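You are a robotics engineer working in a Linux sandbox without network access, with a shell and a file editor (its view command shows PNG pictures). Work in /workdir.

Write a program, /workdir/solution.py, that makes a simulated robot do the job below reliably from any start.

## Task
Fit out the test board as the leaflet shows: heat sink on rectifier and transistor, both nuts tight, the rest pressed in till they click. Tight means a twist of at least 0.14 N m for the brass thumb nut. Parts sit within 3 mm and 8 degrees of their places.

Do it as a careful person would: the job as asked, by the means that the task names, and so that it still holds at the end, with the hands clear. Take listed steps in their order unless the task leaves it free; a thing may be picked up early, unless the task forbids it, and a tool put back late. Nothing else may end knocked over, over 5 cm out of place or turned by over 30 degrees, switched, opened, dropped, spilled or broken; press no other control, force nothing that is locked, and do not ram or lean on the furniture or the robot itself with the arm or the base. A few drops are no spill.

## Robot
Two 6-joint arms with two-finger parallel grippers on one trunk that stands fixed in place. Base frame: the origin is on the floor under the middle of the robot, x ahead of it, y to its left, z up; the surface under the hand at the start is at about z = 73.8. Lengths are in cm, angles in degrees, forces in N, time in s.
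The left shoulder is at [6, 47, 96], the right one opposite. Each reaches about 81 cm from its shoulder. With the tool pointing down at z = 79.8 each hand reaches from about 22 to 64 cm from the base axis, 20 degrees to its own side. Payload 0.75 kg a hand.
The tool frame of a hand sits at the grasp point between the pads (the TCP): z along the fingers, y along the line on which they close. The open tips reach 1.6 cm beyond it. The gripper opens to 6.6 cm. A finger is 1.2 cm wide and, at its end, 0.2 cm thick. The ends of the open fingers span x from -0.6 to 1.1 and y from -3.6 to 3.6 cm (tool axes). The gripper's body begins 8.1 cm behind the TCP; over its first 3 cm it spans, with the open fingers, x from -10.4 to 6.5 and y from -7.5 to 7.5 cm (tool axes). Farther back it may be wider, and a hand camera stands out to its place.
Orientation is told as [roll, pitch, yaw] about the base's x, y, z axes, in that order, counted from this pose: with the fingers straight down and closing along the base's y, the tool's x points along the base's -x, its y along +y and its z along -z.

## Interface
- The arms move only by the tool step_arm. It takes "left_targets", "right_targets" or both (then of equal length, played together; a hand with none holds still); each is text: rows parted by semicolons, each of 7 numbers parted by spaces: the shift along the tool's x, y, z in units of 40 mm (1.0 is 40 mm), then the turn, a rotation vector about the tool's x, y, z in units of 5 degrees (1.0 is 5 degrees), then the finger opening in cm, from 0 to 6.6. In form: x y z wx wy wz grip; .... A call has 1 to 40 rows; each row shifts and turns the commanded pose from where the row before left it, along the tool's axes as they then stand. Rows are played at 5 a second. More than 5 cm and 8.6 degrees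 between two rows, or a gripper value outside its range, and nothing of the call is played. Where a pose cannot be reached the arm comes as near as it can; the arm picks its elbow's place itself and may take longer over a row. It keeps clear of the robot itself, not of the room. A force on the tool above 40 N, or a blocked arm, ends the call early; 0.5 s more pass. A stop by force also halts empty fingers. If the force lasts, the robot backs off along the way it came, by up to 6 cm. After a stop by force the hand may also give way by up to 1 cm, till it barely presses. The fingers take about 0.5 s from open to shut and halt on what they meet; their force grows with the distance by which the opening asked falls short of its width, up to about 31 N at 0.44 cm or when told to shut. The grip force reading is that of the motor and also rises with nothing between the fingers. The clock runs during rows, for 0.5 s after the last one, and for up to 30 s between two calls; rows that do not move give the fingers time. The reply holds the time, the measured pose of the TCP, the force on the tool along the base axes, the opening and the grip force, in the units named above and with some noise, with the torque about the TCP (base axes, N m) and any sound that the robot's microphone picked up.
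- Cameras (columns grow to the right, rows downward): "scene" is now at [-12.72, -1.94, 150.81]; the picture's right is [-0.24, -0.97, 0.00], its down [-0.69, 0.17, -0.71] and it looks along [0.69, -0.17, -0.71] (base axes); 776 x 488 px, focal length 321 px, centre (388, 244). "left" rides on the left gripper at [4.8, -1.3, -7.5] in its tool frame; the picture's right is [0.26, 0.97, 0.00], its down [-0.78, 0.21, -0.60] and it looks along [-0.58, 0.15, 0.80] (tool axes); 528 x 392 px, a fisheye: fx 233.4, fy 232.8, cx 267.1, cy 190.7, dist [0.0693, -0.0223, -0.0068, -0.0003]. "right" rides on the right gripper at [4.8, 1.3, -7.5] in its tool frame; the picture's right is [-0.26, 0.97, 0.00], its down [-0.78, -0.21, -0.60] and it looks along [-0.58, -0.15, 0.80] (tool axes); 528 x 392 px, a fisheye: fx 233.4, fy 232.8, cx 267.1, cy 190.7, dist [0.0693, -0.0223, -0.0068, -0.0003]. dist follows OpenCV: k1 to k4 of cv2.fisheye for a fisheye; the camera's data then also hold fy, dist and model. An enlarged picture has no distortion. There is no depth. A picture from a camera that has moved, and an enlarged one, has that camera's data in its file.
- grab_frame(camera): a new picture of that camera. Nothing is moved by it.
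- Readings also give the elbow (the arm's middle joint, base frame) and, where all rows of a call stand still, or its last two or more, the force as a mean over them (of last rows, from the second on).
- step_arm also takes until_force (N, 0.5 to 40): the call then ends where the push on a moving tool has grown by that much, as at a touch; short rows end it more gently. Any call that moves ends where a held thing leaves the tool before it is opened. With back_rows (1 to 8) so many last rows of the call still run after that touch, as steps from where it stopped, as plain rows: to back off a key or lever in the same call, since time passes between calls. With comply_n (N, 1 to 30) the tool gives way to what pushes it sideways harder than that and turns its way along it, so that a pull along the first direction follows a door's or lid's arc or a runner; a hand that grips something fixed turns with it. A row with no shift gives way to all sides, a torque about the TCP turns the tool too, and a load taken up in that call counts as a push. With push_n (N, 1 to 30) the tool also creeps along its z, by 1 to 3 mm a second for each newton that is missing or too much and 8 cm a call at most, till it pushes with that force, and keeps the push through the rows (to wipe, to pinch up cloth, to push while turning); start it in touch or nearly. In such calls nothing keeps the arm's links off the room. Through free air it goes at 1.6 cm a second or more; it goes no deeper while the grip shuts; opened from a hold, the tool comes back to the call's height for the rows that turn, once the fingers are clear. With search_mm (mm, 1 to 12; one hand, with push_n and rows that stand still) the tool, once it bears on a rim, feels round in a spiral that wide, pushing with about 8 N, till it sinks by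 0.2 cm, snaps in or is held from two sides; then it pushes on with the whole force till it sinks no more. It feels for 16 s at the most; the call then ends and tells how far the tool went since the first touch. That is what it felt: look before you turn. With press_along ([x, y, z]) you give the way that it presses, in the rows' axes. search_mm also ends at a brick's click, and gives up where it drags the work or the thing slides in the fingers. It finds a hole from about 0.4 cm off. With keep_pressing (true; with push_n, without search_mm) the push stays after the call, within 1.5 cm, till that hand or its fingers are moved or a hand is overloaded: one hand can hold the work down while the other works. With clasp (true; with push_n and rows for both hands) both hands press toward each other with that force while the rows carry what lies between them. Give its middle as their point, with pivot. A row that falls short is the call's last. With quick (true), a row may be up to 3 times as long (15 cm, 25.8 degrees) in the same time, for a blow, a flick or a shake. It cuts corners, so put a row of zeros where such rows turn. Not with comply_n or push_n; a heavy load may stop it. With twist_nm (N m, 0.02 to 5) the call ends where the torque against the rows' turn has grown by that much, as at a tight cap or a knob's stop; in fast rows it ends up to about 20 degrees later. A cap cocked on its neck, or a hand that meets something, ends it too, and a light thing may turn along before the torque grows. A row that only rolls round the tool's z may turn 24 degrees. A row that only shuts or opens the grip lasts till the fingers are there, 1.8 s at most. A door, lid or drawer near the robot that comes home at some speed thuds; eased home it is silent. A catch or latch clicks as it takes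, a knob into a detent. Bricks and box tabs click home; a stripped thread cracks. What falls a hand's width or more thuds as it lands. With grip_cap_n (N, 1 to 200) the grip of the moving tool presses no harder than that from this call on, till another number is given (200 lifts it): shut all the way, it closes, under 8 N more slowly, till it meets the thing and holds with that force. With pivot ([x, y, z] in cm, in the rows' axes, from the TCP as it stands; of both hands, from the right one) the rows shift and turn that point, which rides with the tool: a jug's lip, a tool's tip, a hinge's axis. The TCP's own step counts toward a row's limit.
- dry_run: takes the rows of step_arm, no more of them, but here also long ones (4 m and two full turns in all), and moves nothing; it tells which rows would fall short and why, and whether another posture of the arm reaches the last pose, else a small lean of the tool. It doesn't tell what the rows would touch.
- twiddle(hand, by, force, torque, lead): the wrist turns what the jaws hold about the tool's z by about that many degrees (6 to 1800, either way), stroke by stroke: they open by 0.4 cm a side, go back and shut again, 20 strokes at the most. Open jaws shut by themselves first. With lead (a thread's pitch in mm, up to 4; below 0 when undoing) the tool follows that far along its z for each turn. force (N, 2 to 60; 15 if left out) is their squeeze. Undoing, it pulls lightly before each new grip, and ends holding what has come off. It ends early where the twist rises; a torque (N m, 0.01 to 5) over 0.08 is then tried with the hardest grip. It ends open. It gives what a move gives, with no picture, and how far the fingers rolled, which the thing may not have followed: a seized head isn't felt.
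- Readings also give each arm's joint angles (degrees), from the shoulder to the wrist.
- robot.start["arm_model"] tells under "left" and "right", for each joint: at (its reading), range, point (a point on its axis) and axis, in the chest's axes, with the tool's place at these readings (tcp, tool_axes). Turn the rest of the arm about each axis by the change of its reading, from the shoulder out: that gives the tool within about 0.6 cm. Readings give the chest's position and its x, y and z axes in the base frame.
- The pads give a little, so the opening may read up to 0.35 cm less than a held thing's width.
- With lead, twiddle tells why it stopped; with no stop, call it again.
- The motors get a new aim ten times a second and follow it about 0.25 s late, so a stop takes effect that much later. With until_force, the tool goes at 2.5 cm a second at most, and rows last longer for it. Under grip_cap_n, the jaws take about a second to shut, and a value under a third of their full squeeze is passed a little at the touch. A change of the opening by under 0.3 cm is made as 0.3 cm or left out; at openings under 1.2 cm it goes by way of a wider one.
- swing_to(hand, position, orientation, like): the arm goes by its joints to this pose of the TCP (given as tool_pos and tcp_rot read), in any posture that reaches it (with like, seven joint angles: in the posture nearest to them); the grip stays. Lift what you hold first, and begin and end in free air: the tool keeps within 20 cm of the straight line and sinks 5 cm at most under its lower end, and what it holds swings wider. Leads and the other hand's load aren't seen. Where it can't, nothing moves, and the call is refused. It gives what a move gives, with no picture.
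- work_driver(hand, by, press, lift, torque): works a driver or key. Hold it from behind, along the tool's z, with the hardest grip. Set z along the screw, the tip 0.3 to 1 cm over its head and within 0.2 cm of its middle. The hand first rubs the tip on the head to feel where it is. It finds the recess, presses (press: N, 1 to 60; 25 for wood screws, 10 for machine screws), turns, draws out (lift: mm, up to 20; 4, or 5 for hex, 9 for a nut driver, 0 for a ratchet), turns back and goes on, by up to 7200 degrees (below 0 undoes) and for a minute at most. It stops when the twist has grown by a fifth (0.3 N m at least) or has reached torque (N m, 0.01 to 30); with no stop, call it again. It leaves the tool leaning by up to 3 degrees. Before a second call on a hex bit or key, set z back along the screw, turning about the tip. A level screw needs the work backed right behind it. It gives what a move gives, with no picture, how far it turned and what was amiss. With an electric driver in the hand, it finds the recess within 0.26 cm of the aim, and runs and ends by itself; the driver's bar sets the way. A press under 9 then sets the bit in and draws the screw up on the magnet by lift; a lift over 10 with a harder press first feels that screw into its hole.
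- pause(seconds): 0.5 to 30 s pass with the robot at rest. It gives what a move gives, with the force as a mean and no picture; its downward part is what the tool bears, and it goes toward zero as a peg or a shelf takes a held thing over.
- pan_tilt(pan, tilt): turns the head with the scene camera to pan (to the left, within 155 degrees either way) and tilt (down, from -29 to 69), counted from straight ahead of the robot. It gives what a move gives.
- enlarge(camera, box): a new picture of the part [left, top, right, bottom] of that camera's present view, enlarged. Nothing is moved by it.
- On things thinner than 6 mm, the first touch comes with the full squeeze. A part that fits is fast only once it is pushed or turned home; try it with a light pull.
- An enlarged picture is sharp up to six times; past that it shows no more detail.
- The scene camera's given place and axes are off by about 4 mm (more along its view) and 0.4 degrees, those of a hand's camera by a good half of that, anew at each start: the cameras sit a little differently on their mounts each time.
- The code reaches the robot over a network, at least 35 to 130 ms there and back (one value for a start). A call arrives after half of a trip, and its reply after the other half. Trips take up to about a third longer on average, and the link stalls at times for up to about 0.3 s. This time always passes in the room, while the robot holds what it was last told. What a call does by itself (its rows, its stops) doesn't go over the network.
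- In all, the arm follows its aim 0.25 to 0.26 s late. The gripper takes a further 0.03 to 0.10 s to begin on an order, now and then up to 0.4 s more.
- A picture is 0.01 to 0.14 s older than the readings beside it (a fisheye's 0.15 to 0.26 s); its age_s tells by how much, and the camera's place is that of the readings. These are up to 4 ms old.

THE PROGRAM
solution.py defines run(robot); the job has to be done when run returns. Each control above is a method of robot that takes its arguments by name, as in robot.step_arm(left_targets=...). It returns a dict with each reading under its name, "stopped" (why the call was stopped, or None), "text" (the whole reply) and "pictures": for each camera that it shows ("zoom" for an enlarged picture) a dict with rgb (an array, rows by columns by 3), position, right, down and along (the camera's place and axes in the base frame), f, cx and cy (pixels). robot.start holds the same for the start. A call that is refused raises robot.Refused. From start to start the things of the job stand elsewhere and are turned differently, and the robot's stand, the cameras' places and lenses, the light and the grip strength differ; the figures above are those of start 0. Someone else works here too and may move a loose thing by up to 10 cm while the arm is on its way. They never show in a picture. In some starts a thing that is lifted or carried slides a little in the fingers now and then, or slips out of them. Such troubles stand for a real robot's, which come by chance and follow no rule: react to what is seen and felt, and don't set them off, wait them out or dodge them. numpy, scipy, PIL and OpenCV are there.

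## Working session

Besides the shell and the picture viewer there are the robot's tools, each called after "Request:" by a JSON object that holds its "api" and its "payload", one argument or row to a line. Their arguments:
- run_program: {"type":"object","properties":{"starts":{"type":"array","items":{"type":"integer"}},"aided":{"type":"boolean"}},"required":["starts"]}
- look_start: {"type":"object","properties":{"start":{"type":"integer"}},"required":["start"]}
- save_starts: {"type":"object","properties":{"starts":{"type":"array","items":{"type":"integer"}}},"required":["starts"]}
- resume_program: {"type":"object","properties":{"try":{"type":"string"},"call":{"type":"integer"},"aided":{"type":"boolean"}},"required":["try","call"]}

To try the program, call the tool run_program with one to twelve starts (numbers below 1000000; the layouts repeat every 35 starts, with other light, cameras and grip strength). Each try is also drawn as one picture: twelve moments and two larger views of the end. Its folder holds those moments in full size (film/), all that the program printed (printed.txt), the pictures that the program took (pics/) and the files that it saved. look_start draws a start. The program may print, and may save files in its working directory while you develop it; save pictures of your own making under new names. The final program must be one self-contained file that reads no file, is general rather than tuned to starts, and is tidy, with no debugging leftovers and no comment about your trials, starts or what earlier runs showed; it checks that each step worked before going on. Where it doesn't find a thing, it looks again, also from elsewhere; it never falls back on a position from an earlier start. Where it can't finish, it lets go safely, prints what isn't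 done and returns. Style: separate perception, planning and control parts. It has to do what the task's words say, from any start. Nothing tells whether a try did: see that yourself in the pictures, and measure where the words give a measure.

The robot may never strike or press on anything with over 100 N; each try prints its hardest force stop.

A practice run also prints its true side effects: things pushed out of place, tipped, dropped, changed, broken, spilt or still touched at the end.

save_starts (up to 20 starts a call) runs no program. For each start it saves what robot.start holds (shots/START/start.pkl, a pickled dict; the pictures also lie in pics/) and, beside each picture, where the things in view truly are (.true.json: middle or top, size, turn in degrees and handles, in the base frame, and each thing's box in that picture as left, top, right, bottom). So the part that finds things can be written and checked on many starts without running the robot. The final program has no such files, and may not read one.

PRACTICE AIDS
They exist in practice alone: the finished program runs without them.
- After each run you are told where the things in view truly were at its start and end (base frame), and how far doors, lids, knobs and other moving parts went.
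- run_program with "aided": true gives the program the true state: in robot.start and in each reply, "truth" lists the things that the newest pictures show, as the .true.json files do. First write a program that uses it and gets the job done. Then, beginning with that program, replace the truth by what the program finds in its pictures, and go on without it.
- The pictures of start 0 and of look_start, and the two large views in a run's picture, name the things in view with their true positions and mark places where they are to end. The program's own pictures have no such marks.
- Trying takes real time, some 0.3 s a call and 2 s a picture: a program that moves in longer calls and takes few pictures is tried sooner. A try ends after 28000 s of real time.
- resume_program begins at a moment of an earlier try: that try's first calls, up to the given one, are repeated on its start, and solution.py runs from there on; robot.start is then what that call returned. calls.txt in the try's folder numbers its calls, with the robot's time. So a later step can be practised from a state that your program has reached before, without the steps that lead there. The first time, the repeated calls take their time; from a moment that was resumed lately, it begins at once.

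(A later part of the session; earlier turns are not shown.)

```bash
cd /workdir; cat src/g_scene.py src/j_arm.py
```

```text
# =============================================================================================
# Perception: what is known of the scene
# =============================================================================================

class Mishap(Exception):
    """A step didn't work out; the text tells what was seen or felt."""


def arm_bodies(arm):
    """An arm's fingers, hand and forearm as bodies that hide things."""
    tool, points, _ = arm.chain.frames(arm.q)
    forearm = Solid(np.vstack([end + block((5.0, 5.0, 5.0)).corners for end in points[2:4]]))
    return ([(tool @ pose(None, (0, side * arm.width / 2, 0)), FINGERS[side], 0.12) for side in (-1, 1)],
            [(tool, PALM + [LENS], 0.3), (np.eye(4), [forearm], 0.0)])


class Scene:
    """Takes the pictures, and keeps the list of parts and their poses up to date from them."""

    AREA = np.array([[-22.0, -52.0], [7.0, 31.0]])
    WIDE_AREA = np.array([[-23.0, -60.0], [13.0, 33.0]])

    def __init__(self, robot, rig, arms):
        self.robot, self.rig, self.arms = robot, rig, arms
        self.lenses = {name: View(picture) for name, picture in robot.start["pictures"].items()}
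        self.parts, self.refuted = [], []

    def look(self, camera, point, size):
        """An enlarged view of so many cm around a point."""
        lens = self.lenses[camera]
        joints = None if camera == "scene" else self.arms[camera].q
        lens.pose = self.rig.camera(camera, lens.reading if joints is None else joints)
        half = size / 2 / norm(point - lens.eye) * lens.focal[0] * (lens.size / lens.size[1] if joints is None else 1)
        half = np.clip(half, lens.size / 13 if joints is None else 30, lens.size / 2 - 1 if joints is None else 130)
        middle = np.clip(lens.project(point), half, lens.size - half)
        reply = self.robot.enlarge(camera=camera, box=np.r_[middle - half, middle + half].astype(int).tolist())
        bodies = []
        for hand, arm in self.arms.items():
            fingers, rest = arm_bodies(arm)
            bodies += fingers + ([] if hand == camera else rest)
        return self.rig.view(reply["pictures"]["zoom"], camera, joints).behind(bodies, point, size)

    def look_at(self, camera, part, spare=4.0):
        return self.look(camera, part.centre, part.kind.span + spare)

    def others(self, part):
        return [other for other in self.parts if other is not part]

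    def screened(self, view, part, centre=None):
        """A view with the things in its way that may hide a part."""
        bodies = [(other.pose, other.kind.solids, 0.06) for other in self.others(part)]
        bodies += [(self.rig.board, BOARD_BODIES, -0.03)]
        return view.behind(bodies, part.centre if centre is None else centre, part.kind.span / 2 + 1.0)

    def find_board(self):
        """A first guess of the board's pose from the head's camera, which is then turned to the work."""
        view = self.rig.view(self.robot.grab_frame(camera="scene")["pictures"]["scene"], "scene")
        board = search_board(view, pose(turn("z", -90), (52.0, 5.0, BOARD_HEIGHT)), (24, 18), range(-12, 13, 3))
        self.rig.first_guess = board
        self.robot.pan_tilt(pan=math.degrees(math.atan2(board[1, 3] - 9, board[0, 3])), tilt=53)
        self.lenses["scene"] = View(self.robot.grab_frame(camera="scene")["pictures"]["scene"])
        return self.sight_board("scene")

    def sight_board(self, camera):
        """Calibrates a camera, and its arm, by one more view of the board. False if that isn't seen well."""
        T = self.rig.board
        view = self.look(camera, T[:3, 3], 23.0)
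        T = search_board(view, T, (4, 4), range(-9, 10))
        T = fit_shape([view], BOARD_SHAPE, T, (1, 1, 0.05, 0.5, 0.5, 5), (0.5, 0.4, 0.3, 0.3)).pose
        fit = fit_shape([view], BOARD_SHAPE, T, (1, 1, 1, 5, 5, 5), (0.4, 0.3, 0.3, 0.2, 0.2, 0.12, 0.08, 0.05, 0.05))
        if fit.support > 0.45:
            self.rig.add(view, fit)
            self.rig.solve()
        return fit.support > 0.45

    def on_board(self, spots):
        local = apply(inverse(self.rig.board), np.c_[spots, np.zeros(len(spots))])
        return (np.abs(local[:, :2]) < np.array(BOARD_FRAME) / 2).all(1)

    def missing(self):
        """The kinds of those parts that the leaflet asks for and that aren't known to be anywhere."""
        kinds = [place.kind for place in PLACES]
        for part in self.parts:
            kinds.remove(part.kind)
        return kinds

    def overview(self):
        """Features of enlarged pictures that cover the table."""
        points = [self.rig.board[:3, 3] + (x, y, -1.0) for x in (-14.0, 0.0) for y in (-40.0, -12.0, 16.0)]
        return [Features(self.look("scene", point, 24.0), point) for point in points]

    def survey(self, pictures):
        """Finds all loose parts anew. Those that lie as before keep what is known of them."""
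        known = [part for part in self.parts if not part.place]
        self.parts = [part for part in self.parts if part.place]
        self.search(pictures, known=known)

    def search(self, pictures, anyhow=False, known=()):
        """Looks for the missing parts on the table; anyhow also looks farther, on the board and for odd poses."""
        low, high = self.rig.board[:2, 3] + (self.WIDE_AREA if anyhow else self.AREA)
        sightings = []
        for kind in dict.fromkeys(self.missing()):
            sightings += search_area(pictures, kind, low, high, lambda spots: ~self.on_board(spots), FLOOR_GUESS, anyhow)
            for height in (0.0, 0.6, 1.6) if anyhow else ():
                corners = self.rig.board[:2, 3] + np.array([[-0.5], [0.5]]) * BOARD_FRAME[::-1]
                sightings += search_area(pictures, kind, *corners, self.on_board, BOARD_HEIGHT + height, True, 3)

        def as_before(sighting):
            return next((part for part in known if part.views and part.kind is sighting.kind
                         and norm(part.centre - sighting.centre) < 0.7), None)

        for sighting in sorted(sightings, key=lambda sighting: -sighting.merit - 0.3 * bool(as_before(sighting))):
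            part = as_before(sighting) or Part(sighting.kind, sighting.pose, 0.5 * sighting.sureness)
            refuted = sum(kind is part.kind and norm(at - part.centre) < 1.0 for kind, at in self.refuted)
            if (part.kind in self.missing() and sighting.merit > (0.2 if anyhow or part.views else 0.3) + 0.25 * refuted
                    and not any(overlap(part, other) for other in self.parts)):
                self.parts.append(part)
                note("seen", part.kind.name, part.centre, round(sighting.merit, 2), round(part.sureness, 1), quiet=1)  #DEV

    def forget(self, part):
        self.parts = self.others(part)

    def examine(self, part, view):
        """Corrects the pose of a loose part, and which end is its top, from a close view."""
        view, kind = self.screened(view, part), part.kind
        features = Features(view, part.centre, 0.5)
        height = part.corners[:, 2].min()
        height = height if height > TABLE_HEIGHT + 0.8 else FLOOR_GUESS
        seen = examined(features, kind, part.pose, height, not part.views)
        if part.views and (seen.support < 0.6 or norm(seen.centre - part.centre) > 0.6):
            part.views = []
            seen = examined(features, kind, part.pose, height, True)
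        rivals = [examined(features, other, shifted(part.pose, part.centre - apply(part.pose, other.middle)), height, True)
                  for other in KINDS.values() if other.colour == kind.colour and other is not kind
                  and not part.views and not part.sureness > 2 and abs(other.span - kind.span) < 1.0]
        note("examine", kind.name, "merit %.2f sup %.2f sure %.1f" % (seen.merit, seen.support, seen.sureness), seen.centre - part.centre, [round(r.merit, 2) for r in rivals] or "", show=(view, kind, seen.pose))  #DEV
        if seen.merit < 0.18 or seen.support < 0.5 or any(rival.merit > 1.2 * seen.merit for rival in rivals):
            self.refuted.append((kind, part.centre))
            self.forget(part)
            raise Mishap(f"the {kind.name} isn't where it was seen")
        agreement = seen.pose[:3, 2] @ part.pose[:3, 2]
        sureness = seen.sureness + part.sureness * round(agreement) * (norm(seen.centre - part.centre) < 1.5)
        T = seen.pose @ kind.upended if sureness < 0 and kind.marked else seen.pose
        part.views = part.views[-1:] + [view]
        if len(part.views) > 1:
            T = fit_shape(part.views, kind.shape, T, (1, 1, 0.25, 3, 3, 8), (0.3, 0.2, 0.12, 0.08),
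                          pivot=seen.centre).pose
            T = fit_shape([view], kind.shape, T, (0.08, 0.08, 0.08, 0.7, 0.7, 0.7), (0.12, 0.08, 0.05),
                          pivot=seen.centre).pose
        part.pose, part.sureness = kind.levelled(T), abs(sureness)

    def board_seen(self, view):
        """The board's pose as a view shows it."""
        board = self.rig.board
        screened = view.behind([(part.pose, part.kind.solids, 0.1) for part in self.parts], board[:3, 3], 16.0)
        spread = (0.1, 0.1, 0.1, 0.1, 0.1, 0.2) if view.camera == "scene" else (0.25, 0.25, 0.15, 0.3, 0.3, 0.6)
        fit = fit_shape([screened], BOARD_SHAPE, board, spread, (0.4, 0.3, 0.2, 0.12, 0.08, 0.05, 0.05))
        note("  board", view.camera, difference(fit.pose, board), "sup %.2f len %.0f" % (fit.support, fit.length), quiet=1)  #DEV
        return fit.pose if fit.support > 0.4 and fit.length > 5 else board

    def board_views(self, hand, point, size):
        """Views of a spot on the board from a hand and from the head, each with the board's pose as it shows it."""
        return [(view, self.board_seen(view)) for view in (self.look(hand, point, size), self.look("scene", point, 18.0))]

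    def fit_on_board(self, views, part, expected, spread, pivot=None):
        """The fit of a part, in the board's frame, to such views."""
        views = [self.screened(view, part).within(board) for view, board in views]
        fit = fit_shape(views, part.kind.shape, expected, spread, (0.3, 0.2, 0.12, 0.08, 0.05, 0.05), pivot=pivot)
        note("on board", part.kind.name, difference(fit.pose, expected), "sd", np.sqrt(np.diag(fit.covariance))[:3], "sup %.2f len %.1f" % (fit.support, fit.length), truth(part), show=(views[-1], part.kind, fit.pose))  #DEV
        return fit

    def see_held(self, hold):
        """Corrects how a part sits in a hand from that hand's camera, and returns the view."""
        arm, part = hold.arm, hold.part
        view = self.look(arm.hand, part.centre - UP, max(part.kind.span + 3.0, 9.0))
        fit = found_in_hand(view.within(arm.tool), part.kind, hold.grip)
        note("in hand", difference(fit.pose, hold.grip), "sup %.2f len %.1f" % (fit.support, fit.length), show=(view, part.kind, arm.tool @ fit.pose))  #DEV
        hold.grip = fit.pose if fit.support > 0.35 else hold.grip
        hold.follow()
        return view

    def see_over_board(self, hold):
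        """The fit of a held part in the board's frame, from pictures that show both."""
        views = [self.see_held(hold), self.look("scene", hold.part.centre, 18.0)]
        views = [(view, self.board_seen(view)) for view in views]
        into_board = inverse(views[0][1])
        return self.fit_on_board(views, hold.part, into_board @ hold.part.pose, (0.15, 0.15, 0.15, 1, 1, 1),
                                 apply(into_board @ hold.arm.tool, TIP))

    def see_in_place(self, part, place, hand):
        """Corrects the pose of a part that should sit in a place; True if it does."""
        expected = part.kind.nearest_like(place.pose, inverse(self.rig.board) @ part.pose)
        fit = self.fit_on_board(self.board_views(hand, part.centre, part.kind.span + 7.0), part, expected,
                                (0.15, 0.15, 0.15, 3, 3, 3))
        part.pose = self.rig.board @ fit.pose
        miss = norm(apply(fit.pose, part.kind.middle) - apply(expected, part.kind.middle))
        return fit.support > 0.45 and miss < 0.28 and angle_between(fit.pose[:3, 2], UP) < 4.5

    def board_overview(self):
        """A view of the whole board from the head, with the board's pose as it shows it."""
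        view = self.look("scene", self.rig.board[:3, 3] + UP, 21.0)
        return [(view, self.board_seen(view))]

    def see_nut(self, nut, place, views):
        """Corrects the pose of a nut that should be on its stud, and tells how high it stands; None if it isn't there."""
        fits = [self.fit_on_board(views, nut, shifted(place.pose, UP * height), (0.03, 0.03, 0.2, 0.3, 0.3, 0.3))
                for height in (0.1, 0.55, 1.0)]
        fit = max(fits, key=lambda fit: fit.support)
        nut.pose = self.rig.board @ fit.pose
        return fit.pose[2, 3] - place.at[2] if fit.support > 0.5 else None

    def review(self):
        """Forgets those parts that were put in their places and are now seen not to be there."""
        views = self.board_overview()
        for part in [part for part in self.parts if part.place]:
            if part.place.fixing == SCREWED:
                there = self.see_nut(part, part.place, views) is not None
            else:
                fit = self.fit_on_board(views, part, inverse(self.rig.board) @ part.pose, (0.1, 0.1, 0.1, 2, 2, 2))
                there = fit.support > 0.35 or fit.length < 4
            if not there:
                print(f"The {part.kind.name} is no longer in its place.")
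                self.forget(part)


def overlap(one, other):
    """Whether the middle of either part lies in or close by the other."""
    return any(solid.depth(apply(inverse(a.pose), b.centre)) < 0.4 * b.kind.size.min()
               for a, b in ((one, other), (other, one)) for solid in a.kind.solids)


# =============================================================================================
# Control: one arm
# =============================================================================================

class Arm:
    """Moves an arm by rows, leading each joint by what friction, weight and a wanted push take away.

    What is still missed at the end of a free move goes into a bias, which holds near that place.
    """

    PLAY = np.array([0.28, 0.77, 0.40, 0.12, 0.13, 0.30])
    SAG = np.array([0.0, 0.16, 0.15, 0.8, 0.5, 0.0])
    GIVE = np.array([1.33, 0.216, 0.252, 5.5, 1.54, 5.5])

    def __init__(self, robot, rig, hand):
        self.robot, self.hand = robot, hand
        self.chain, self.nominal = rig.chains[hand], rig.nominal[hand]
        self.opening = FULL_OPENING
        self.bias, self.doubt = np.zeros(6), 3.0
        self.heard = ""
        self.read(robot.start)
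        self.command = self.nominal.forward(self.q)

    def read(self, reply):
        self.reply = reply
        self.q = self.nominal.joints(read_tool(reply, self.hand), read_joints(reply, self.hand))
        self.width = reply[self.hand + "_width"]
        self.heard += "".join(line for line in reply.get("text", "").splitlines() if line.startswith("heard"))

    @property
    def tool(self):
        return self.chain.forward(self.q)

    def aim(self, q, way=0.0, load=0.0):
        """The command that takes the joints to q, coming this way (per joint 1, -1, or 0 to rest there)."""
        aim = q + way * self.PLAY - self.SAG * self.chain.weight(q) + self.GIVE * load
        return nudged(self.nominal.forward(np.clip(aim, self.nominal.low, self.nominal.high)), self.bias)

    def swing(self, q):
        """A move by the joints through free air, after which the commanded pose is known exactly."""
        self.bias, self.doubt = np.zeros(6), 3.0
        T = self.aim(q)
        angles = Rotation.from_matrix(T[:3, :3] @ TOOL_DOWN).as_euler("xyz", degrees=True)
        self.read(self.robot.swing_to(hand=self.hand, position=T[:3, 3].tolist(), orientation=angles.tolist(),
                                      like=np.insert(q, 2, 0.0).tolist()))
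        self.command = T

    def play(self, aims, openings=None, **options):
        """Sends commanded poses as rows."""
        openings = [self.opening] * len(aims) if openings is None else openings
        rows, last = [], self.command
        for aim, opening in zip(aims, openings):
            start, step = last, difference(aim, last)
            count = 1 + int(max(norm(step[:3]) / 4.6, norm(step[3:]) / 8.2))
            for i in range(count):
                between = nudged(start, step * (i + 1) / count)
                relative = inverse(last) @ between
                rows.append((between, np.r_[relative[:3, 3] / 4, to_rotvec(relative[:3, :3]) / 5, opening]))
                last = between
        for first in range(0, len(rows), 40):
            batch = rows[first:first + 40]
            text = ";".join(" ".join("%.5f" % value for value in row) for _, row in batch)
            self.read(self.robot.step_arm(**{self.hand + "_targets": text}, **options))
            self.command, self.opening = batch[-1][0], batch[-1][1][6]
            if self.reply["stopped"]:
                self.command = self.nominal.forward(self.q)
                raise Mishap(f"the {self.hand} arm stopped: {self.reply['stopped']}")

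    def aims(self, path, loads=None):
        """Commands for joint postures, one a row, each with the torques that the joints are to give."""
        aims, last, way = [], self.q, np.zeros(6)
        for i, q in enumerate(path):
            moving = np.abs(q - last) > 0.03
            way, last = np.where(moving, np.sign(q - last), way), np.where(moving, q, last)
            aims.append(self.aim(q, way, 0.0 if loads is None else loads[i]))
        return aims

    def follow(self, path, opening=None, familiar=False):
        """Goes through joint postures and comes to rest at the last, in free air; a new opening is taken halfway.

        familiar tells that the bias was learnt there.
        """
        path = [self.chain.eased(q) for q in path]
        goal = self.nominal.forward(path[-1])
        change = difference(goal, self.nominal.forward(self.q))
        distance = 0.0 if familiar else norm(change[:3]) + norm(change[3:]) / 3
        self.bias *= max(0.0, 1 - distance / 60)
        self.doubt = min(3.0, self.doubt + 0.03 + (distance / 12) ** 2)
        aims = self.aims(path)
        aims += aims[-1:] * 2 + [self.aim(path[-1])]
        self.play(aims, [self.opening if opening is None or 2 * i < len(path) else opening for i in range(len(aims))])
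        gain = self.doubt / (self.doubt + 1)
        self.bias += gain * np.clip(difference(goal, self.nominal.forward(self.q)), -0.6, 0.6)
        self.doubt *= 1 - gain

    def bear_down(self, path, force, rows=3):
        """Goes through joint postures and then, over some rows, builds up a downward push at the fingertips."""
        path = [self.chain.eased(q) for q in path]
        torques = self.chain.torques(path[-1], force)
        shares = np.r_[np.zeros(len(path)), np.linspace(0, 1, rows + 1)[1:], 1.0]
        self.play(self.aims(path + path[-1:] * (rows + 1), np.outer(shares, torques)))

    def line(self, *poses, step=0.5, start=None):
        """Postures along straight ways through tool poses."""
        tools, start = [], self.tool if start is None else start
        for T in poses:
            change = difference(T, start)
            count = max(1, math.ceil(max(norm(change[:3]), norm(change[3:]) / 4) / step))
            tools += [nudged(start, change * (i + 1) / count) for i in range(count)]
            start = T
        path = self.chain.posture(np.array(tools))
        if not np.isfinite(path).all():
            raise Mishap("a pose is out of reach")
        return path

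    def rise(self, height):
        self.follow(self.line(shifted(self.tool, UP * height)))

    def relax(self):
        """Takes all push off the tool where it stands."""
        self.play([self.aim(self.q)] * 2)

    def set_fingers(self, opening, **options):
        self.play([self.command] * 3, [opening] * 3, **options)
```

```bash
cd /workdir; cat src/h_plan.py
```

```text
# =============================================================================================
# Planning: free space, grasps and regrasps
# =============================================================================================

def skin(solids, spacing):
    """Points spread over the faces of solids."""
    points = []
    for solid in solids:
        for a, b, c in solid.corners[solid.hull.simplices]:
            count = math.ceil(max(norm(b - a), norm(c - a), norm(c - b)) / spacing * 2)
            points += [a + (b - a) * i / count + (c - a) * j / count
                       for i in range(count + 1) for j in range(count + 1 - i)]
    points = np.array(points)
    _, first = np.unique(np.floor(points / spacing), axis=0, return_index=True)
    return np.vstack([points[first]] + [solid.corners for solid in solids])


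BLADE_POINTS = skin(FINGERS[1][:1], 0.3)
BLADE_POINTS = BLADE_POINTS[BLADE_POINTS[:, 2] > -2.5]
FINGER_POINTS = np.vstack([BLADE_POINTS, skin(FINGERS[1], 1.0)])
PALM_POINTS = skin(PALM + [LENS], 1.5)
KEEL = np.vstack([solid.corners for solid in PALM + [LENS]])


def finger_points(opening, points=FINGER_POINTS):
    points = points + (0.0, opening / 2, 0.0)
    return np.vstack([points, points * (1, -1, 1)])


class Terrain:
    """The height of everything on the table, seen from above."""

    CELL, LOW, HIGH = 0.1, np.array([0.0, -80.0]), np.array([90.0, 70.0])

    def __init__(self, board, parts, floor=TABLE_HEIGHT):
        self.heights = np.full(np.round((self.HIGH - self.LOW) / self.CELL).astype(int), floor, np.float32)
        self.floor, self.widened = floor, {}
        bodies = [apply(board, body.corners) for body in BOARD_BODIES]
        bodies += [apply(part.pose, solid.corners) for part in parts for solid in part.kind.solids]
        for corners in sorted(bodies, key=lambda corners: corners[:, 2].max()):
            outline = cv2.convexHull(np.int32((corners[:, 1::-1] - self.LOW[::-1]) / self.CELL * 16))
            cv2.fillConvexPoly(self.heights, outline, max(float(corners[:, 2].max()), floor), cv2.LINE_8, 4)
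        self.heights[:round(DECK_FRONT / self.CELL)] = DECK_HEIGHT
        behind = self.heights[round((board[0, 3] + CLUTTER_BEHIND) / self.CELL):]
        behind[:] = np.minimum(BOARD_HEIGHT + CLUTTER_SLOPE * self.CELL * np.arange(len(behind)), CLUTTER_HEIGHT)[:, None]

    def over(self, points, margin):
        """How far points lie above everything within a margin around them, less that margin."""
        if margin not in self.widened:
            cells = 2 * round(margin / self.CELL) + 1
            form = cv2.MORPH_ELLIPSE if margin < 1 else cv2.MORPH_RECT
            self.widened[margin] = cv2.dilate(self.heights, cv2.getStructuringElement(form, (cells, cells)))
        cells = np.rint((points[..., :2] - self.LOW) / self.CELL).astype(int)
        cells = np.clip(cells, 0, np.array(self.heights.shape) - 1)
        return points[..., 2] - self.widened[margin][cells[..., 0], cells[..., 1]] - margin

    def crowding(self, tools, opening):
        """A cost for how near the gripper comes to things at each tool pose; infinite if it touches."""
        fingers, palm = apply_each(tools, finger_points(opening)), apply_each(tools, PALM_POINTS)
        cost = np.zeros(len(tools))
        for points, margin, price in ((fingers, 0.0, np.inf), (fingers, 0.1, 0.8), (fingers, 0.2, 0.25),
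                                      (fingers, 0.4, 0.1), (palm, 0.3, np.inf), (palm, 0.8, 0.4)):
            cost[self.over(points, margin).min(1) < 0] += price
        return cost


class Grasps:
    """All ways to hold a kind of part: the tool's poses in the part's frame, widths and costs."""

    def __init__(self, kind):
        found = []
        for at, x, y, cost in kind.grips:
            across, width = unit((x, y, 0.0)), 2 * math.hypot(x, y)
            blades = finger_points(width + 0.1, BLADE_POINTS)
            for angle, side in itertools.product(range(-180, 180, 5), (1, -1) if kind.folds == 1 else (1,)):
                along = from_rotvec(across * angle) @ -UP
                rot = np.column_stack([np.cross(side * across, along), side * across, along])
                tool = pose(rot, at + (0.08 + 0.22 * (1 - along[2] ** 2) ** 2) * along - rot @ TIP)
                if all(solid.depth(apply(tool, blades)).min() > 0 for solid in kind.solids):
                    found.append((tool, width, cost))
        self.tools, self.widths, self.costs = (np.array(column) for column in zip(*found))


class Transfer:
    """One carry: which hand takes a part how, and the pose at which it sets it down, finally or not."""

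    def __init__(self, hand, grasp, width, start, end, final):
        self.hand, self.grasp, self.width, self.start, self.end, self.final = hand, grasp, width, start, end, final


class Ratchet:
    """The tool's poses, a step of angle apart and clockwise, for one stroke on a nut that is right down."""

    OPENING, PITCH = 3.2, 0.08

    def __init__(self, hand, tools, step):
        self.hand, self.tools, self.step = hand, tools, step
        self.stroke = step * (len(tools) - 1)

    def poses(self, angle, height):
        """Poses for a stroke of about so many degrees, below zero to undo, that begins at a height."""
        count = min(len(self.tools), 1 + max(1, round(abs(angle) / self.step)))
        first = (len(self.tools) - count) // 2
        tools = self.tools[first:first + count][::1 if angle > 0 else -1]
        turns = np.sign(angle) * np.arange(count) * self.step / 360
        return np.array([shifted(T, UP * max(0.0, height - self.PITCH * share)) for T, share in zip(tools, turns)])

    def between(self, one, other):
        """Every second pose on the way from the one turned most like one pose to that most like another."""
        start, end = (np.abs(self.tools[:, :3, :3] - T[:3, :3]).sum((1, 2)).argmin() for T in (one, other))
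        return self.tools[np.linspace(start, end, 1 + math.ceil(abs(end - start) / 2)).round().astype(int)[1:]]


class Station:
    """A pose of a part, with the cost of each hand taking or leaving it there by each grasp.

    The costs leave out the things around till crowding has been added.
    """

    def __init__(self, planner, kind, T, terrain, spare, pressing=False):
        self.grasps, self.terrain, self.spare = planner.grasps(kind), terrain, spare
        self.poses = T @ kind.alike
        self.tools = self.poses[:, None] @ self.grasps.tools
        above = (self.tools[..., 2, :3] @ KEEL.T).min(-1) + self.tools[..., 2, 3] > terrain.floor + 0.3
        self.all_costs = np.full((2, *above.shape), np.inf)
        self.all_costs[:, above] = [planner.strain(hand, self.tools[above], pressing) for hand in HANDS]
        self.costs, self.complete = self.all_costs.min(1), False

    def add_crowding(self):
        for width in np.unique(self.grasps.widths):
            chosen = (self.all_costs < self.costs[:, None] + 1.5).any(0) & (self.grasps.widths == width)
            opening = min(width + self.spare, FULL_OPENING)
            self.all_costs[:, chosen] += self.terrain.crowding(self.tools[chosen], opening)
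            self.all_costs[:, ~chosen & (self.grasps.widths == width)] = np.inf
        self.costs, self.complete = self.all_costs.min(1), True

    def pose(self, hand, grasp):
        return self.poses[self.all_costs[hand, :, grasp].argmin()]


class Planner:
    """Plans views, the order of work, and the cheapest series of carries, by way of the table if need be."""

    ROOM_TO_PICK, ROOM_TO_FREE = 0.9, 0.5
    CARRY_COST = 1.5
    VIEWED = np.array([-2.5, 0.0, 7.5])

    def __init__(self, rig):
        self.rig = rig
        self.known_grasps = {}

    def grasps(self, kind):
        if kind not in self.known_grasps:
            self.known_grasps[kind] = Grasps(kind)
        return self.known_grasps[kind]

    def strain(self, hand, tools, pressing=False):
        """A cost for leaning far, nearing the joints' limits and, to press, seeing badly; infinite if out of reach."""
        chain = self.rig.chains[hand]
        room = chain.room(chain.posture(tools))
        lean = np.degrees(np.arccos(np.clip(-tools[..., 2, 2], -1, 1)))
        cost = (lean / 70) ** 2 + np.maximum(0, 1 - room / (12 if pressing else 7)) ** 2 * 2
        if pressing:
            cost += 0.5 * (1 + tools[..., 2, :3] @ unit(TIP - np.array(CAMERA_PLACES[hand]) * (1, 0, 1))) ** 2
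        cost += 2 * np.maximum(0, 0.5 - room)
        return np.where((room > -1.5) & (lean < 64), cost, np.inf)

    def board_views(self, hand):
        """Postures from which a hand's camera sees the board in many different ways."""
        chain, middle = self.rig.chains[hand], self.rig.board[:3, 3]
        heading = math.degrees(math.atan2(*(middle - chain.shoulder)[1::-1]))
        for distance, lean, aside, roll in ((26, 45, 0, 0), (42, 58, 0, 0), (19, 25, 0, 0), (22, 40, 35, -40),
                                            (22, 40, -35, 40), (20, 50, 0, 80), (24, 30, 0, 165), (20, 50, 0, -80)):
            sight = turn("z", heading + aside) @ turn("y", -lean)
            rot = sight @ TOOL_DOWN @ turn("z", roll) @ turn("y", 30)
            q = chain.solve(pose(rot, middle + distance * sight[:, 2] - rot @ CAMERA_PLACES[hand]), 3.0)
            if q is not None:
                yield q

    def viewpoint(self, part, terrain, arms, shunned=()):
        """The hand and posture for a close look at a part, at one of its ends if its top isn't known."""
        rots = np.array([turn("z", heading) @ turn("y", -lean) @ TOOL_DOWN @ turn("z", roll)
                         for lean in (0, 20, 40) for heading in range(0, 360, 30 if lean else 360)
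                         for roll in range(0, 360, 30)])
        tools = np.array([pose(rot, part.centre - rot @ self.VIEWED * stretch) for rot in rots
                          for stretch in (1.0, 1.0 + part.kind.span / 8)])
        clear = terrain.over(apply_each(tools, np.vstack([finger_points(FULL_OPENING), PALM_POINTS])), 1.2).min(1) > 0
        best = []
        for hand, arm in arms.items():
            eyes = apply_each(tools, np.array([CAMERA_PLACES[hand]]))[:, 0] - part.centre
            rays, q = unit(eyes), arm.chain.posture(tools)
            hidden = terrain.over(part.centre + rays[:, None] * np.arange(0.5, 9, 0.5)[:, None], 0.2).min(1) < 0
            cost = self.strain(hand, tools) + 3 * hidden + 4 * (rays[:, 2] - 0.85) ** 2 + np.abs(q - arm.q).max(1) / 300
            cost += np.abs(np.linalg.norm(eyes, axis=1) - 14 - 0.6 * part.kind.span) / 15
            cost += 4 * np.maximum(0, 0.65 - np.abs(rays @ part.pose[:3, 2])) * (part.sureness < 1)
            for eye in shunned:
                cost += 2 * np.maximum(0, rays @ unit(eye - part.centre) - 0.5)
            cost = np.where(clear & np.isfinite(cost), cost, np.inf)
            best.append((cost.min(), hand, q[cost.argmin()]))
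        cost, hand, q = min(best, key=lambda entry: entry[0])
        if not np.isfinite(cost):
            raise Mishap(f"no hand can look at the {part.kind.name}")
        return hand, q

    def staging_poses(self, kind, terrain):
        """Poses at which a part might be set down for another grasp, at the roomiest spots near the board."""
        board = self.rig.board[:3, 3]
        taken = (terrain.heights > terrain.floor + 0.4).astype(np.uint8)
        free = cv2.distanceTransform(1 - taken, cv2.DIST_L2, 5) * terrain.CELL
        spots = []
        for y_from, y_to in ((-26, -10), (-10, 0), (0, 10), (10, 22)):
            xs, ys = np.meshgrid(board[0] + np.arange(-17.0, -2, 0.5), board[1] + np.arange(y_from, y_to, 0.5))
            cells = np.rint((np.stack([xs, ys]) - terrain.LOW[:, None, None]) / terrain.CELL).astype(int)
            merit = np.minimum(free[cells[0], cells[1]], kind.span / 2 + 3.0) - 0.02 * np.abs(ys)
            best = np.unravel_index(merit.argmax(), merit.shape)
            if free[tuple(cells[:, best[0], best[1]])] > min(kind.span / 2 + 0.6, 3.0):
                spots.append((xs[best], ys[best], TABLE_HEIGHT))
        rests = [rest for rest in RESTS[kind] if rest[2, 2] > 0.9 or rest is RESTS[kind][0]]
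        rests = [pose(turn("z", yaw)) @ rest for rest in rests
                 for yaw in range(0, 360 if rest[2, 2] < 0.9 else 360 // len(kind.alike), 15)]
        body = skin(kind.solids, 0.4)
        poses = [shifted(rest, spot) for spot in spots for rest in rests]
        return [T for T in poses if terrain.over(apply(T, body), 0.4).min() > -0.5]

    def first_transfer(self, part, goal, others):
        """The first carry on the best way of a part to a goal pose."""
        kind, grasps = part.kind, self.grasps(part.kind)
        floor = float(np.clip(part.corners[:, 2].min() - 0.05, TABLE_HEIGHT - 0.3, TABLE_HEIGHT))
        terrain = Terrain(self.rig.board, others)
        here = Station(self, kind, part.pose, Terrain(self.rig.board, others, floor), self.ROOM_TO_PICK)
        ends = [Station(self, kind, goal, terrain, self.ROOM_TO_FREE, True)]
        here.add_crowding()
        ends[0].add_crowding()
        carry = grasps.costs + self.CARRY_COST
        if (here.costs + ends[0].costs + carry).min() > 2 * self.CARRY_COST + 0.3:
            ends += [Station(self, kind, T, terrain, self.ROOM_TO_PICK) for T in self.staging_poses(kind, terrain)]
        while True:
            costs = np.array([end.costs for end in ends])
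            onward, after = np.r_[0.0, np.full(len(ends) - 1, np.inf)], np.zeros(len(ends), int)
            for _ in range(3):
                options = costs + onward[:, None, None]
                through = (costs + carry + options.min(0)).reshape(len(ends), -1)
                onward[1:], after[1:] = through.min(1)[1:], options.argmin(0).ravel()[through.argmin(1)][1:]
            total = here.costs + carry + costs + onward[:, None, None]
            end, hand, grasp = np.unravel_index(total.argmin(), total.shape)
            if not np.isfinite(total.min()):
                raise Mishap(f"no way is found to take the {kind.name} to its place")
            unsure = [ends[i] for i in {end, after[end], after[after[end]]} if not ends[i].complete]
            if not unsure:
                note("plan", kind.name, HANDS[hand], "final" if end == 0 else "stage", "cost %.1f w %.1f" % (total.min(), grasps.widths[grasp]), "lean", *[round(angle_between((T @ grasps.tools[grasp])[:3, 2], -UP)) for T in (here.pose(hand, grasp), ends[end].pose(hand, grasp))], "room", *[round(float(self.rig.chains[HANDS[hand]].room(self.rig.chains[HANDS[hand]].posture(T @ grasps.tools[grasp])))) for T in (here.pose(hand, grasp), ends[end].pose(hand, grasp))])  #DEV
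                return Transfer(HANDS[hand], grasps.tools[grasp], grasps.widths[grasp], here.pose(hand, grasp),
                                ends[end].pose(hand, grasp), end == 0)
            for station in unsure:
                station.add_crowding()

    def cost_to_leave(self, hold, poses, terrain):
        """The cost of leaving a part, as it is held, at each of some poses."""
        tools = poses @ inverse(hold.grip)
        cost = self.strain(hold.arm.hand, tools)
        reached = np.isfinite(cost)
        cost[reached] += terrain.crowding(tools[reached], min(hold.width + self.ROOM_TO_FREE, FULL_OPENING))
        return cost

    def pusher(self, part, terrain, shift):
        """The hand and the tool's pose for shut fingertips on a part's top, shifted along it."""
        top = apply(part.pose, (shift, 0.0, part.kind.size[2]))
        rots = [turn("z", heading) @ turn("y", -lean) @ TOOL_DOWN @ turn("z", roll) for roll in (0, 180)
                for lean in range(0, 61, 10) for heading in range(0, 360, 10)]
        tools = np.array([pose(rot, top - rot @ (TIP + np.sign(-rot[2, 0].round(2)) * np.array([TIP_HALF_WIDTH, 0, 0])))
                          for rot in rots])
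        crowding = terrain.crowding(pose(None, UP * 0.45) @ tools, 0.0)
        costs = np.array([self.strain(hand, tools, True) + crowding for hand in HANDS])
        if not np.isfinite(costs.min()):
            raise Mishap(f"no hand reaches the top of the {part.kind.name}")
        hand, best = np.unravel_index(costs.argmin(), costs.shape)
        return HANDS[hand], tools[best]

    def ratchet(self, foot, terrain):
        """The widest stroke with which a hand can turn a nut that stands at a point."""
        pinch, headings = foot + UP * KINDS["nut"].grips[0][0][2], np.arange(170, -171, -4.0)
        best = None
        for hand, lean, roll in itertools.product(HANDS, range(0, 61, 5), (0, 180)):
            chain = self.rig.chains[hand]
            outward = math.degrees(math.atan2(*(foot - chain.shoulder)[1::-1]))
            tools = np.array([pose(rot, pinch + 0.15 * rot[:, 2] - rot @ TIP) for rot in (
                turn("z", outward + heading) @ turn("y", -lean) @ TOOL_DOWN @ turn("z", roll) for heading in headings)])
            q = chain.posture(tools)
            good = (chain.room(q) > 2.5) & (np.abs(np.gradient(q, axis=0)).max(1) < 16)
            good[good] = terrain.crowding(tools[good], Ratchet.OPENING) < 0.5
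            for usable, run in itertools.groupby(range(len(tools)), lambda i: good[i]):
                run = list(run)
                merit = min(4.0 * (len(run) - 1), 240.0) - 0.2 * lean + min(chain.room(q[run]).min(), 8.0)
                if usable and len(run) > 4 and (best is None or merit > best[0]):
                    best = merit, Ratchet(hand, tools[run], 4.0)
        if best is None:
            raise Mishap("no hand can turn the nut")
        note("ratchet", best[1].hand, best[1].stroke, "lean", round(angle_between(best[1].tools[0][:3, 2], -UP)))  #DEV
        return best[1]

    def next_place(self, places, parts):
        """Of the places of one step, the one that would get hardest to fill once the others are."""
        def cost(place, filled):
            terrain = Terrain(self.rig.board, parts + [Part(other.kind, self.rig.board @ other.pose) for other in filled])
            station = Station(self, place.kind, self.rig.board @ place.pose, terrain, self.ROOM_TO_FREE, True)
            station.add_crowding()
            return min((station.costs + station.grasps.costs).min(), 20.0)

        def regret(place):
            return round(cost(place, [other for other in places if other is not place]) - cost(place, []), 1)

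        return max(places, key=regret) if len(places) > 1 else places[0]


def route(chain, q, goal, terrain, points, margin=1.2):
    """Postures from q to a goal posture: straight up, over all that is in the way, and straight down.

    points, in the tool frame, are kept clear of the terrain.
    """
    ends = [chain.forward(q), chain.forward(goal)]
    count = 3 + int(max(np.abs(goal - q).max() / 6, norm(ends[1][:3, 3] - ends[0][:3, 3]) / 2.5))
    shares = (1 - np.cos(np.linspace(0, np.pi, count))) / 2
    tools = np.array([chain.forward(q + share * (goal - q)) for share in shares])
    lifts = np.maximum(0, -terrain.over(apply_each(tools, points), margin).min(1))
    lifts = np.max([np.pad(lifts, 2, "edge")[i:i + count] for i in range(5)], 0)
    lifts = np.max(lifts - 0.8 * np.abs(np.subtract.outer(range(count), range(count))), 1)
    rising, sinking = (np.linspace(0, lift, 1 + math.ceil(lift / 0.9))[:-1] for lift in lifts[[0, -1]])
    path = chain.posture(np.array([shifted(ends[0], UP * lift) for lift in rising[1:]]
                                  + [shifted(T, UP * lift) for T, lift in zip(tools, lifts)]
                                  + [shifted(ends[1], UP * lift) for lift in sinking[::-1]]))
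    if not np.isfinite(path).all():
        raise Mishap("the arm can't rise over what is in its way")
    return path


class Hunch:
    """Weighted guesses of how far a held part truly is from where it is thought to be, narrowed by touch."""

    def __init__(self, covariance, play):
        random = np.random.default_rng(0)
        self.errors = random.multivariate_normal(np.zeros(3), covariance + np.eye(3) * 0.05 ** 2, 6000)
        self.errors[::5] *= 2.2
        self.weights, self.play = np.ones(len(self.errors)), play

    def add_miss(self, at):
        """The part came to rest on the rim, thought to be this far from the middle of the opening."""
        truly = at + self.errors
        inside = ramp(np.abs(truly[:, :2]).max(1), self.play + 0.04, self.play - 0.04)
        self.weights *= (np.exp(-0.5 * (truly[:, 2] / 0.04) ** 2) + 0.03) * (1 - 0.8 * inside)
        self.weights /= self.weights.sum()

    @property
    def height(self):
        return np.average(self.errors[:, 2], weights=self.weights)

    def best_aim(self):
        """The sideways offset at which the part is likeliest to go in."""
        aims = grid(0.6, 0.04)
        across = np.linalg.norm(aims[:, None, :2] + self.errors[::3, :2], axis=2)
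        return aims[(np.exp(-0.5 * (across / self.play) ** 2) @ self.weights[::3]).argmax()]
```

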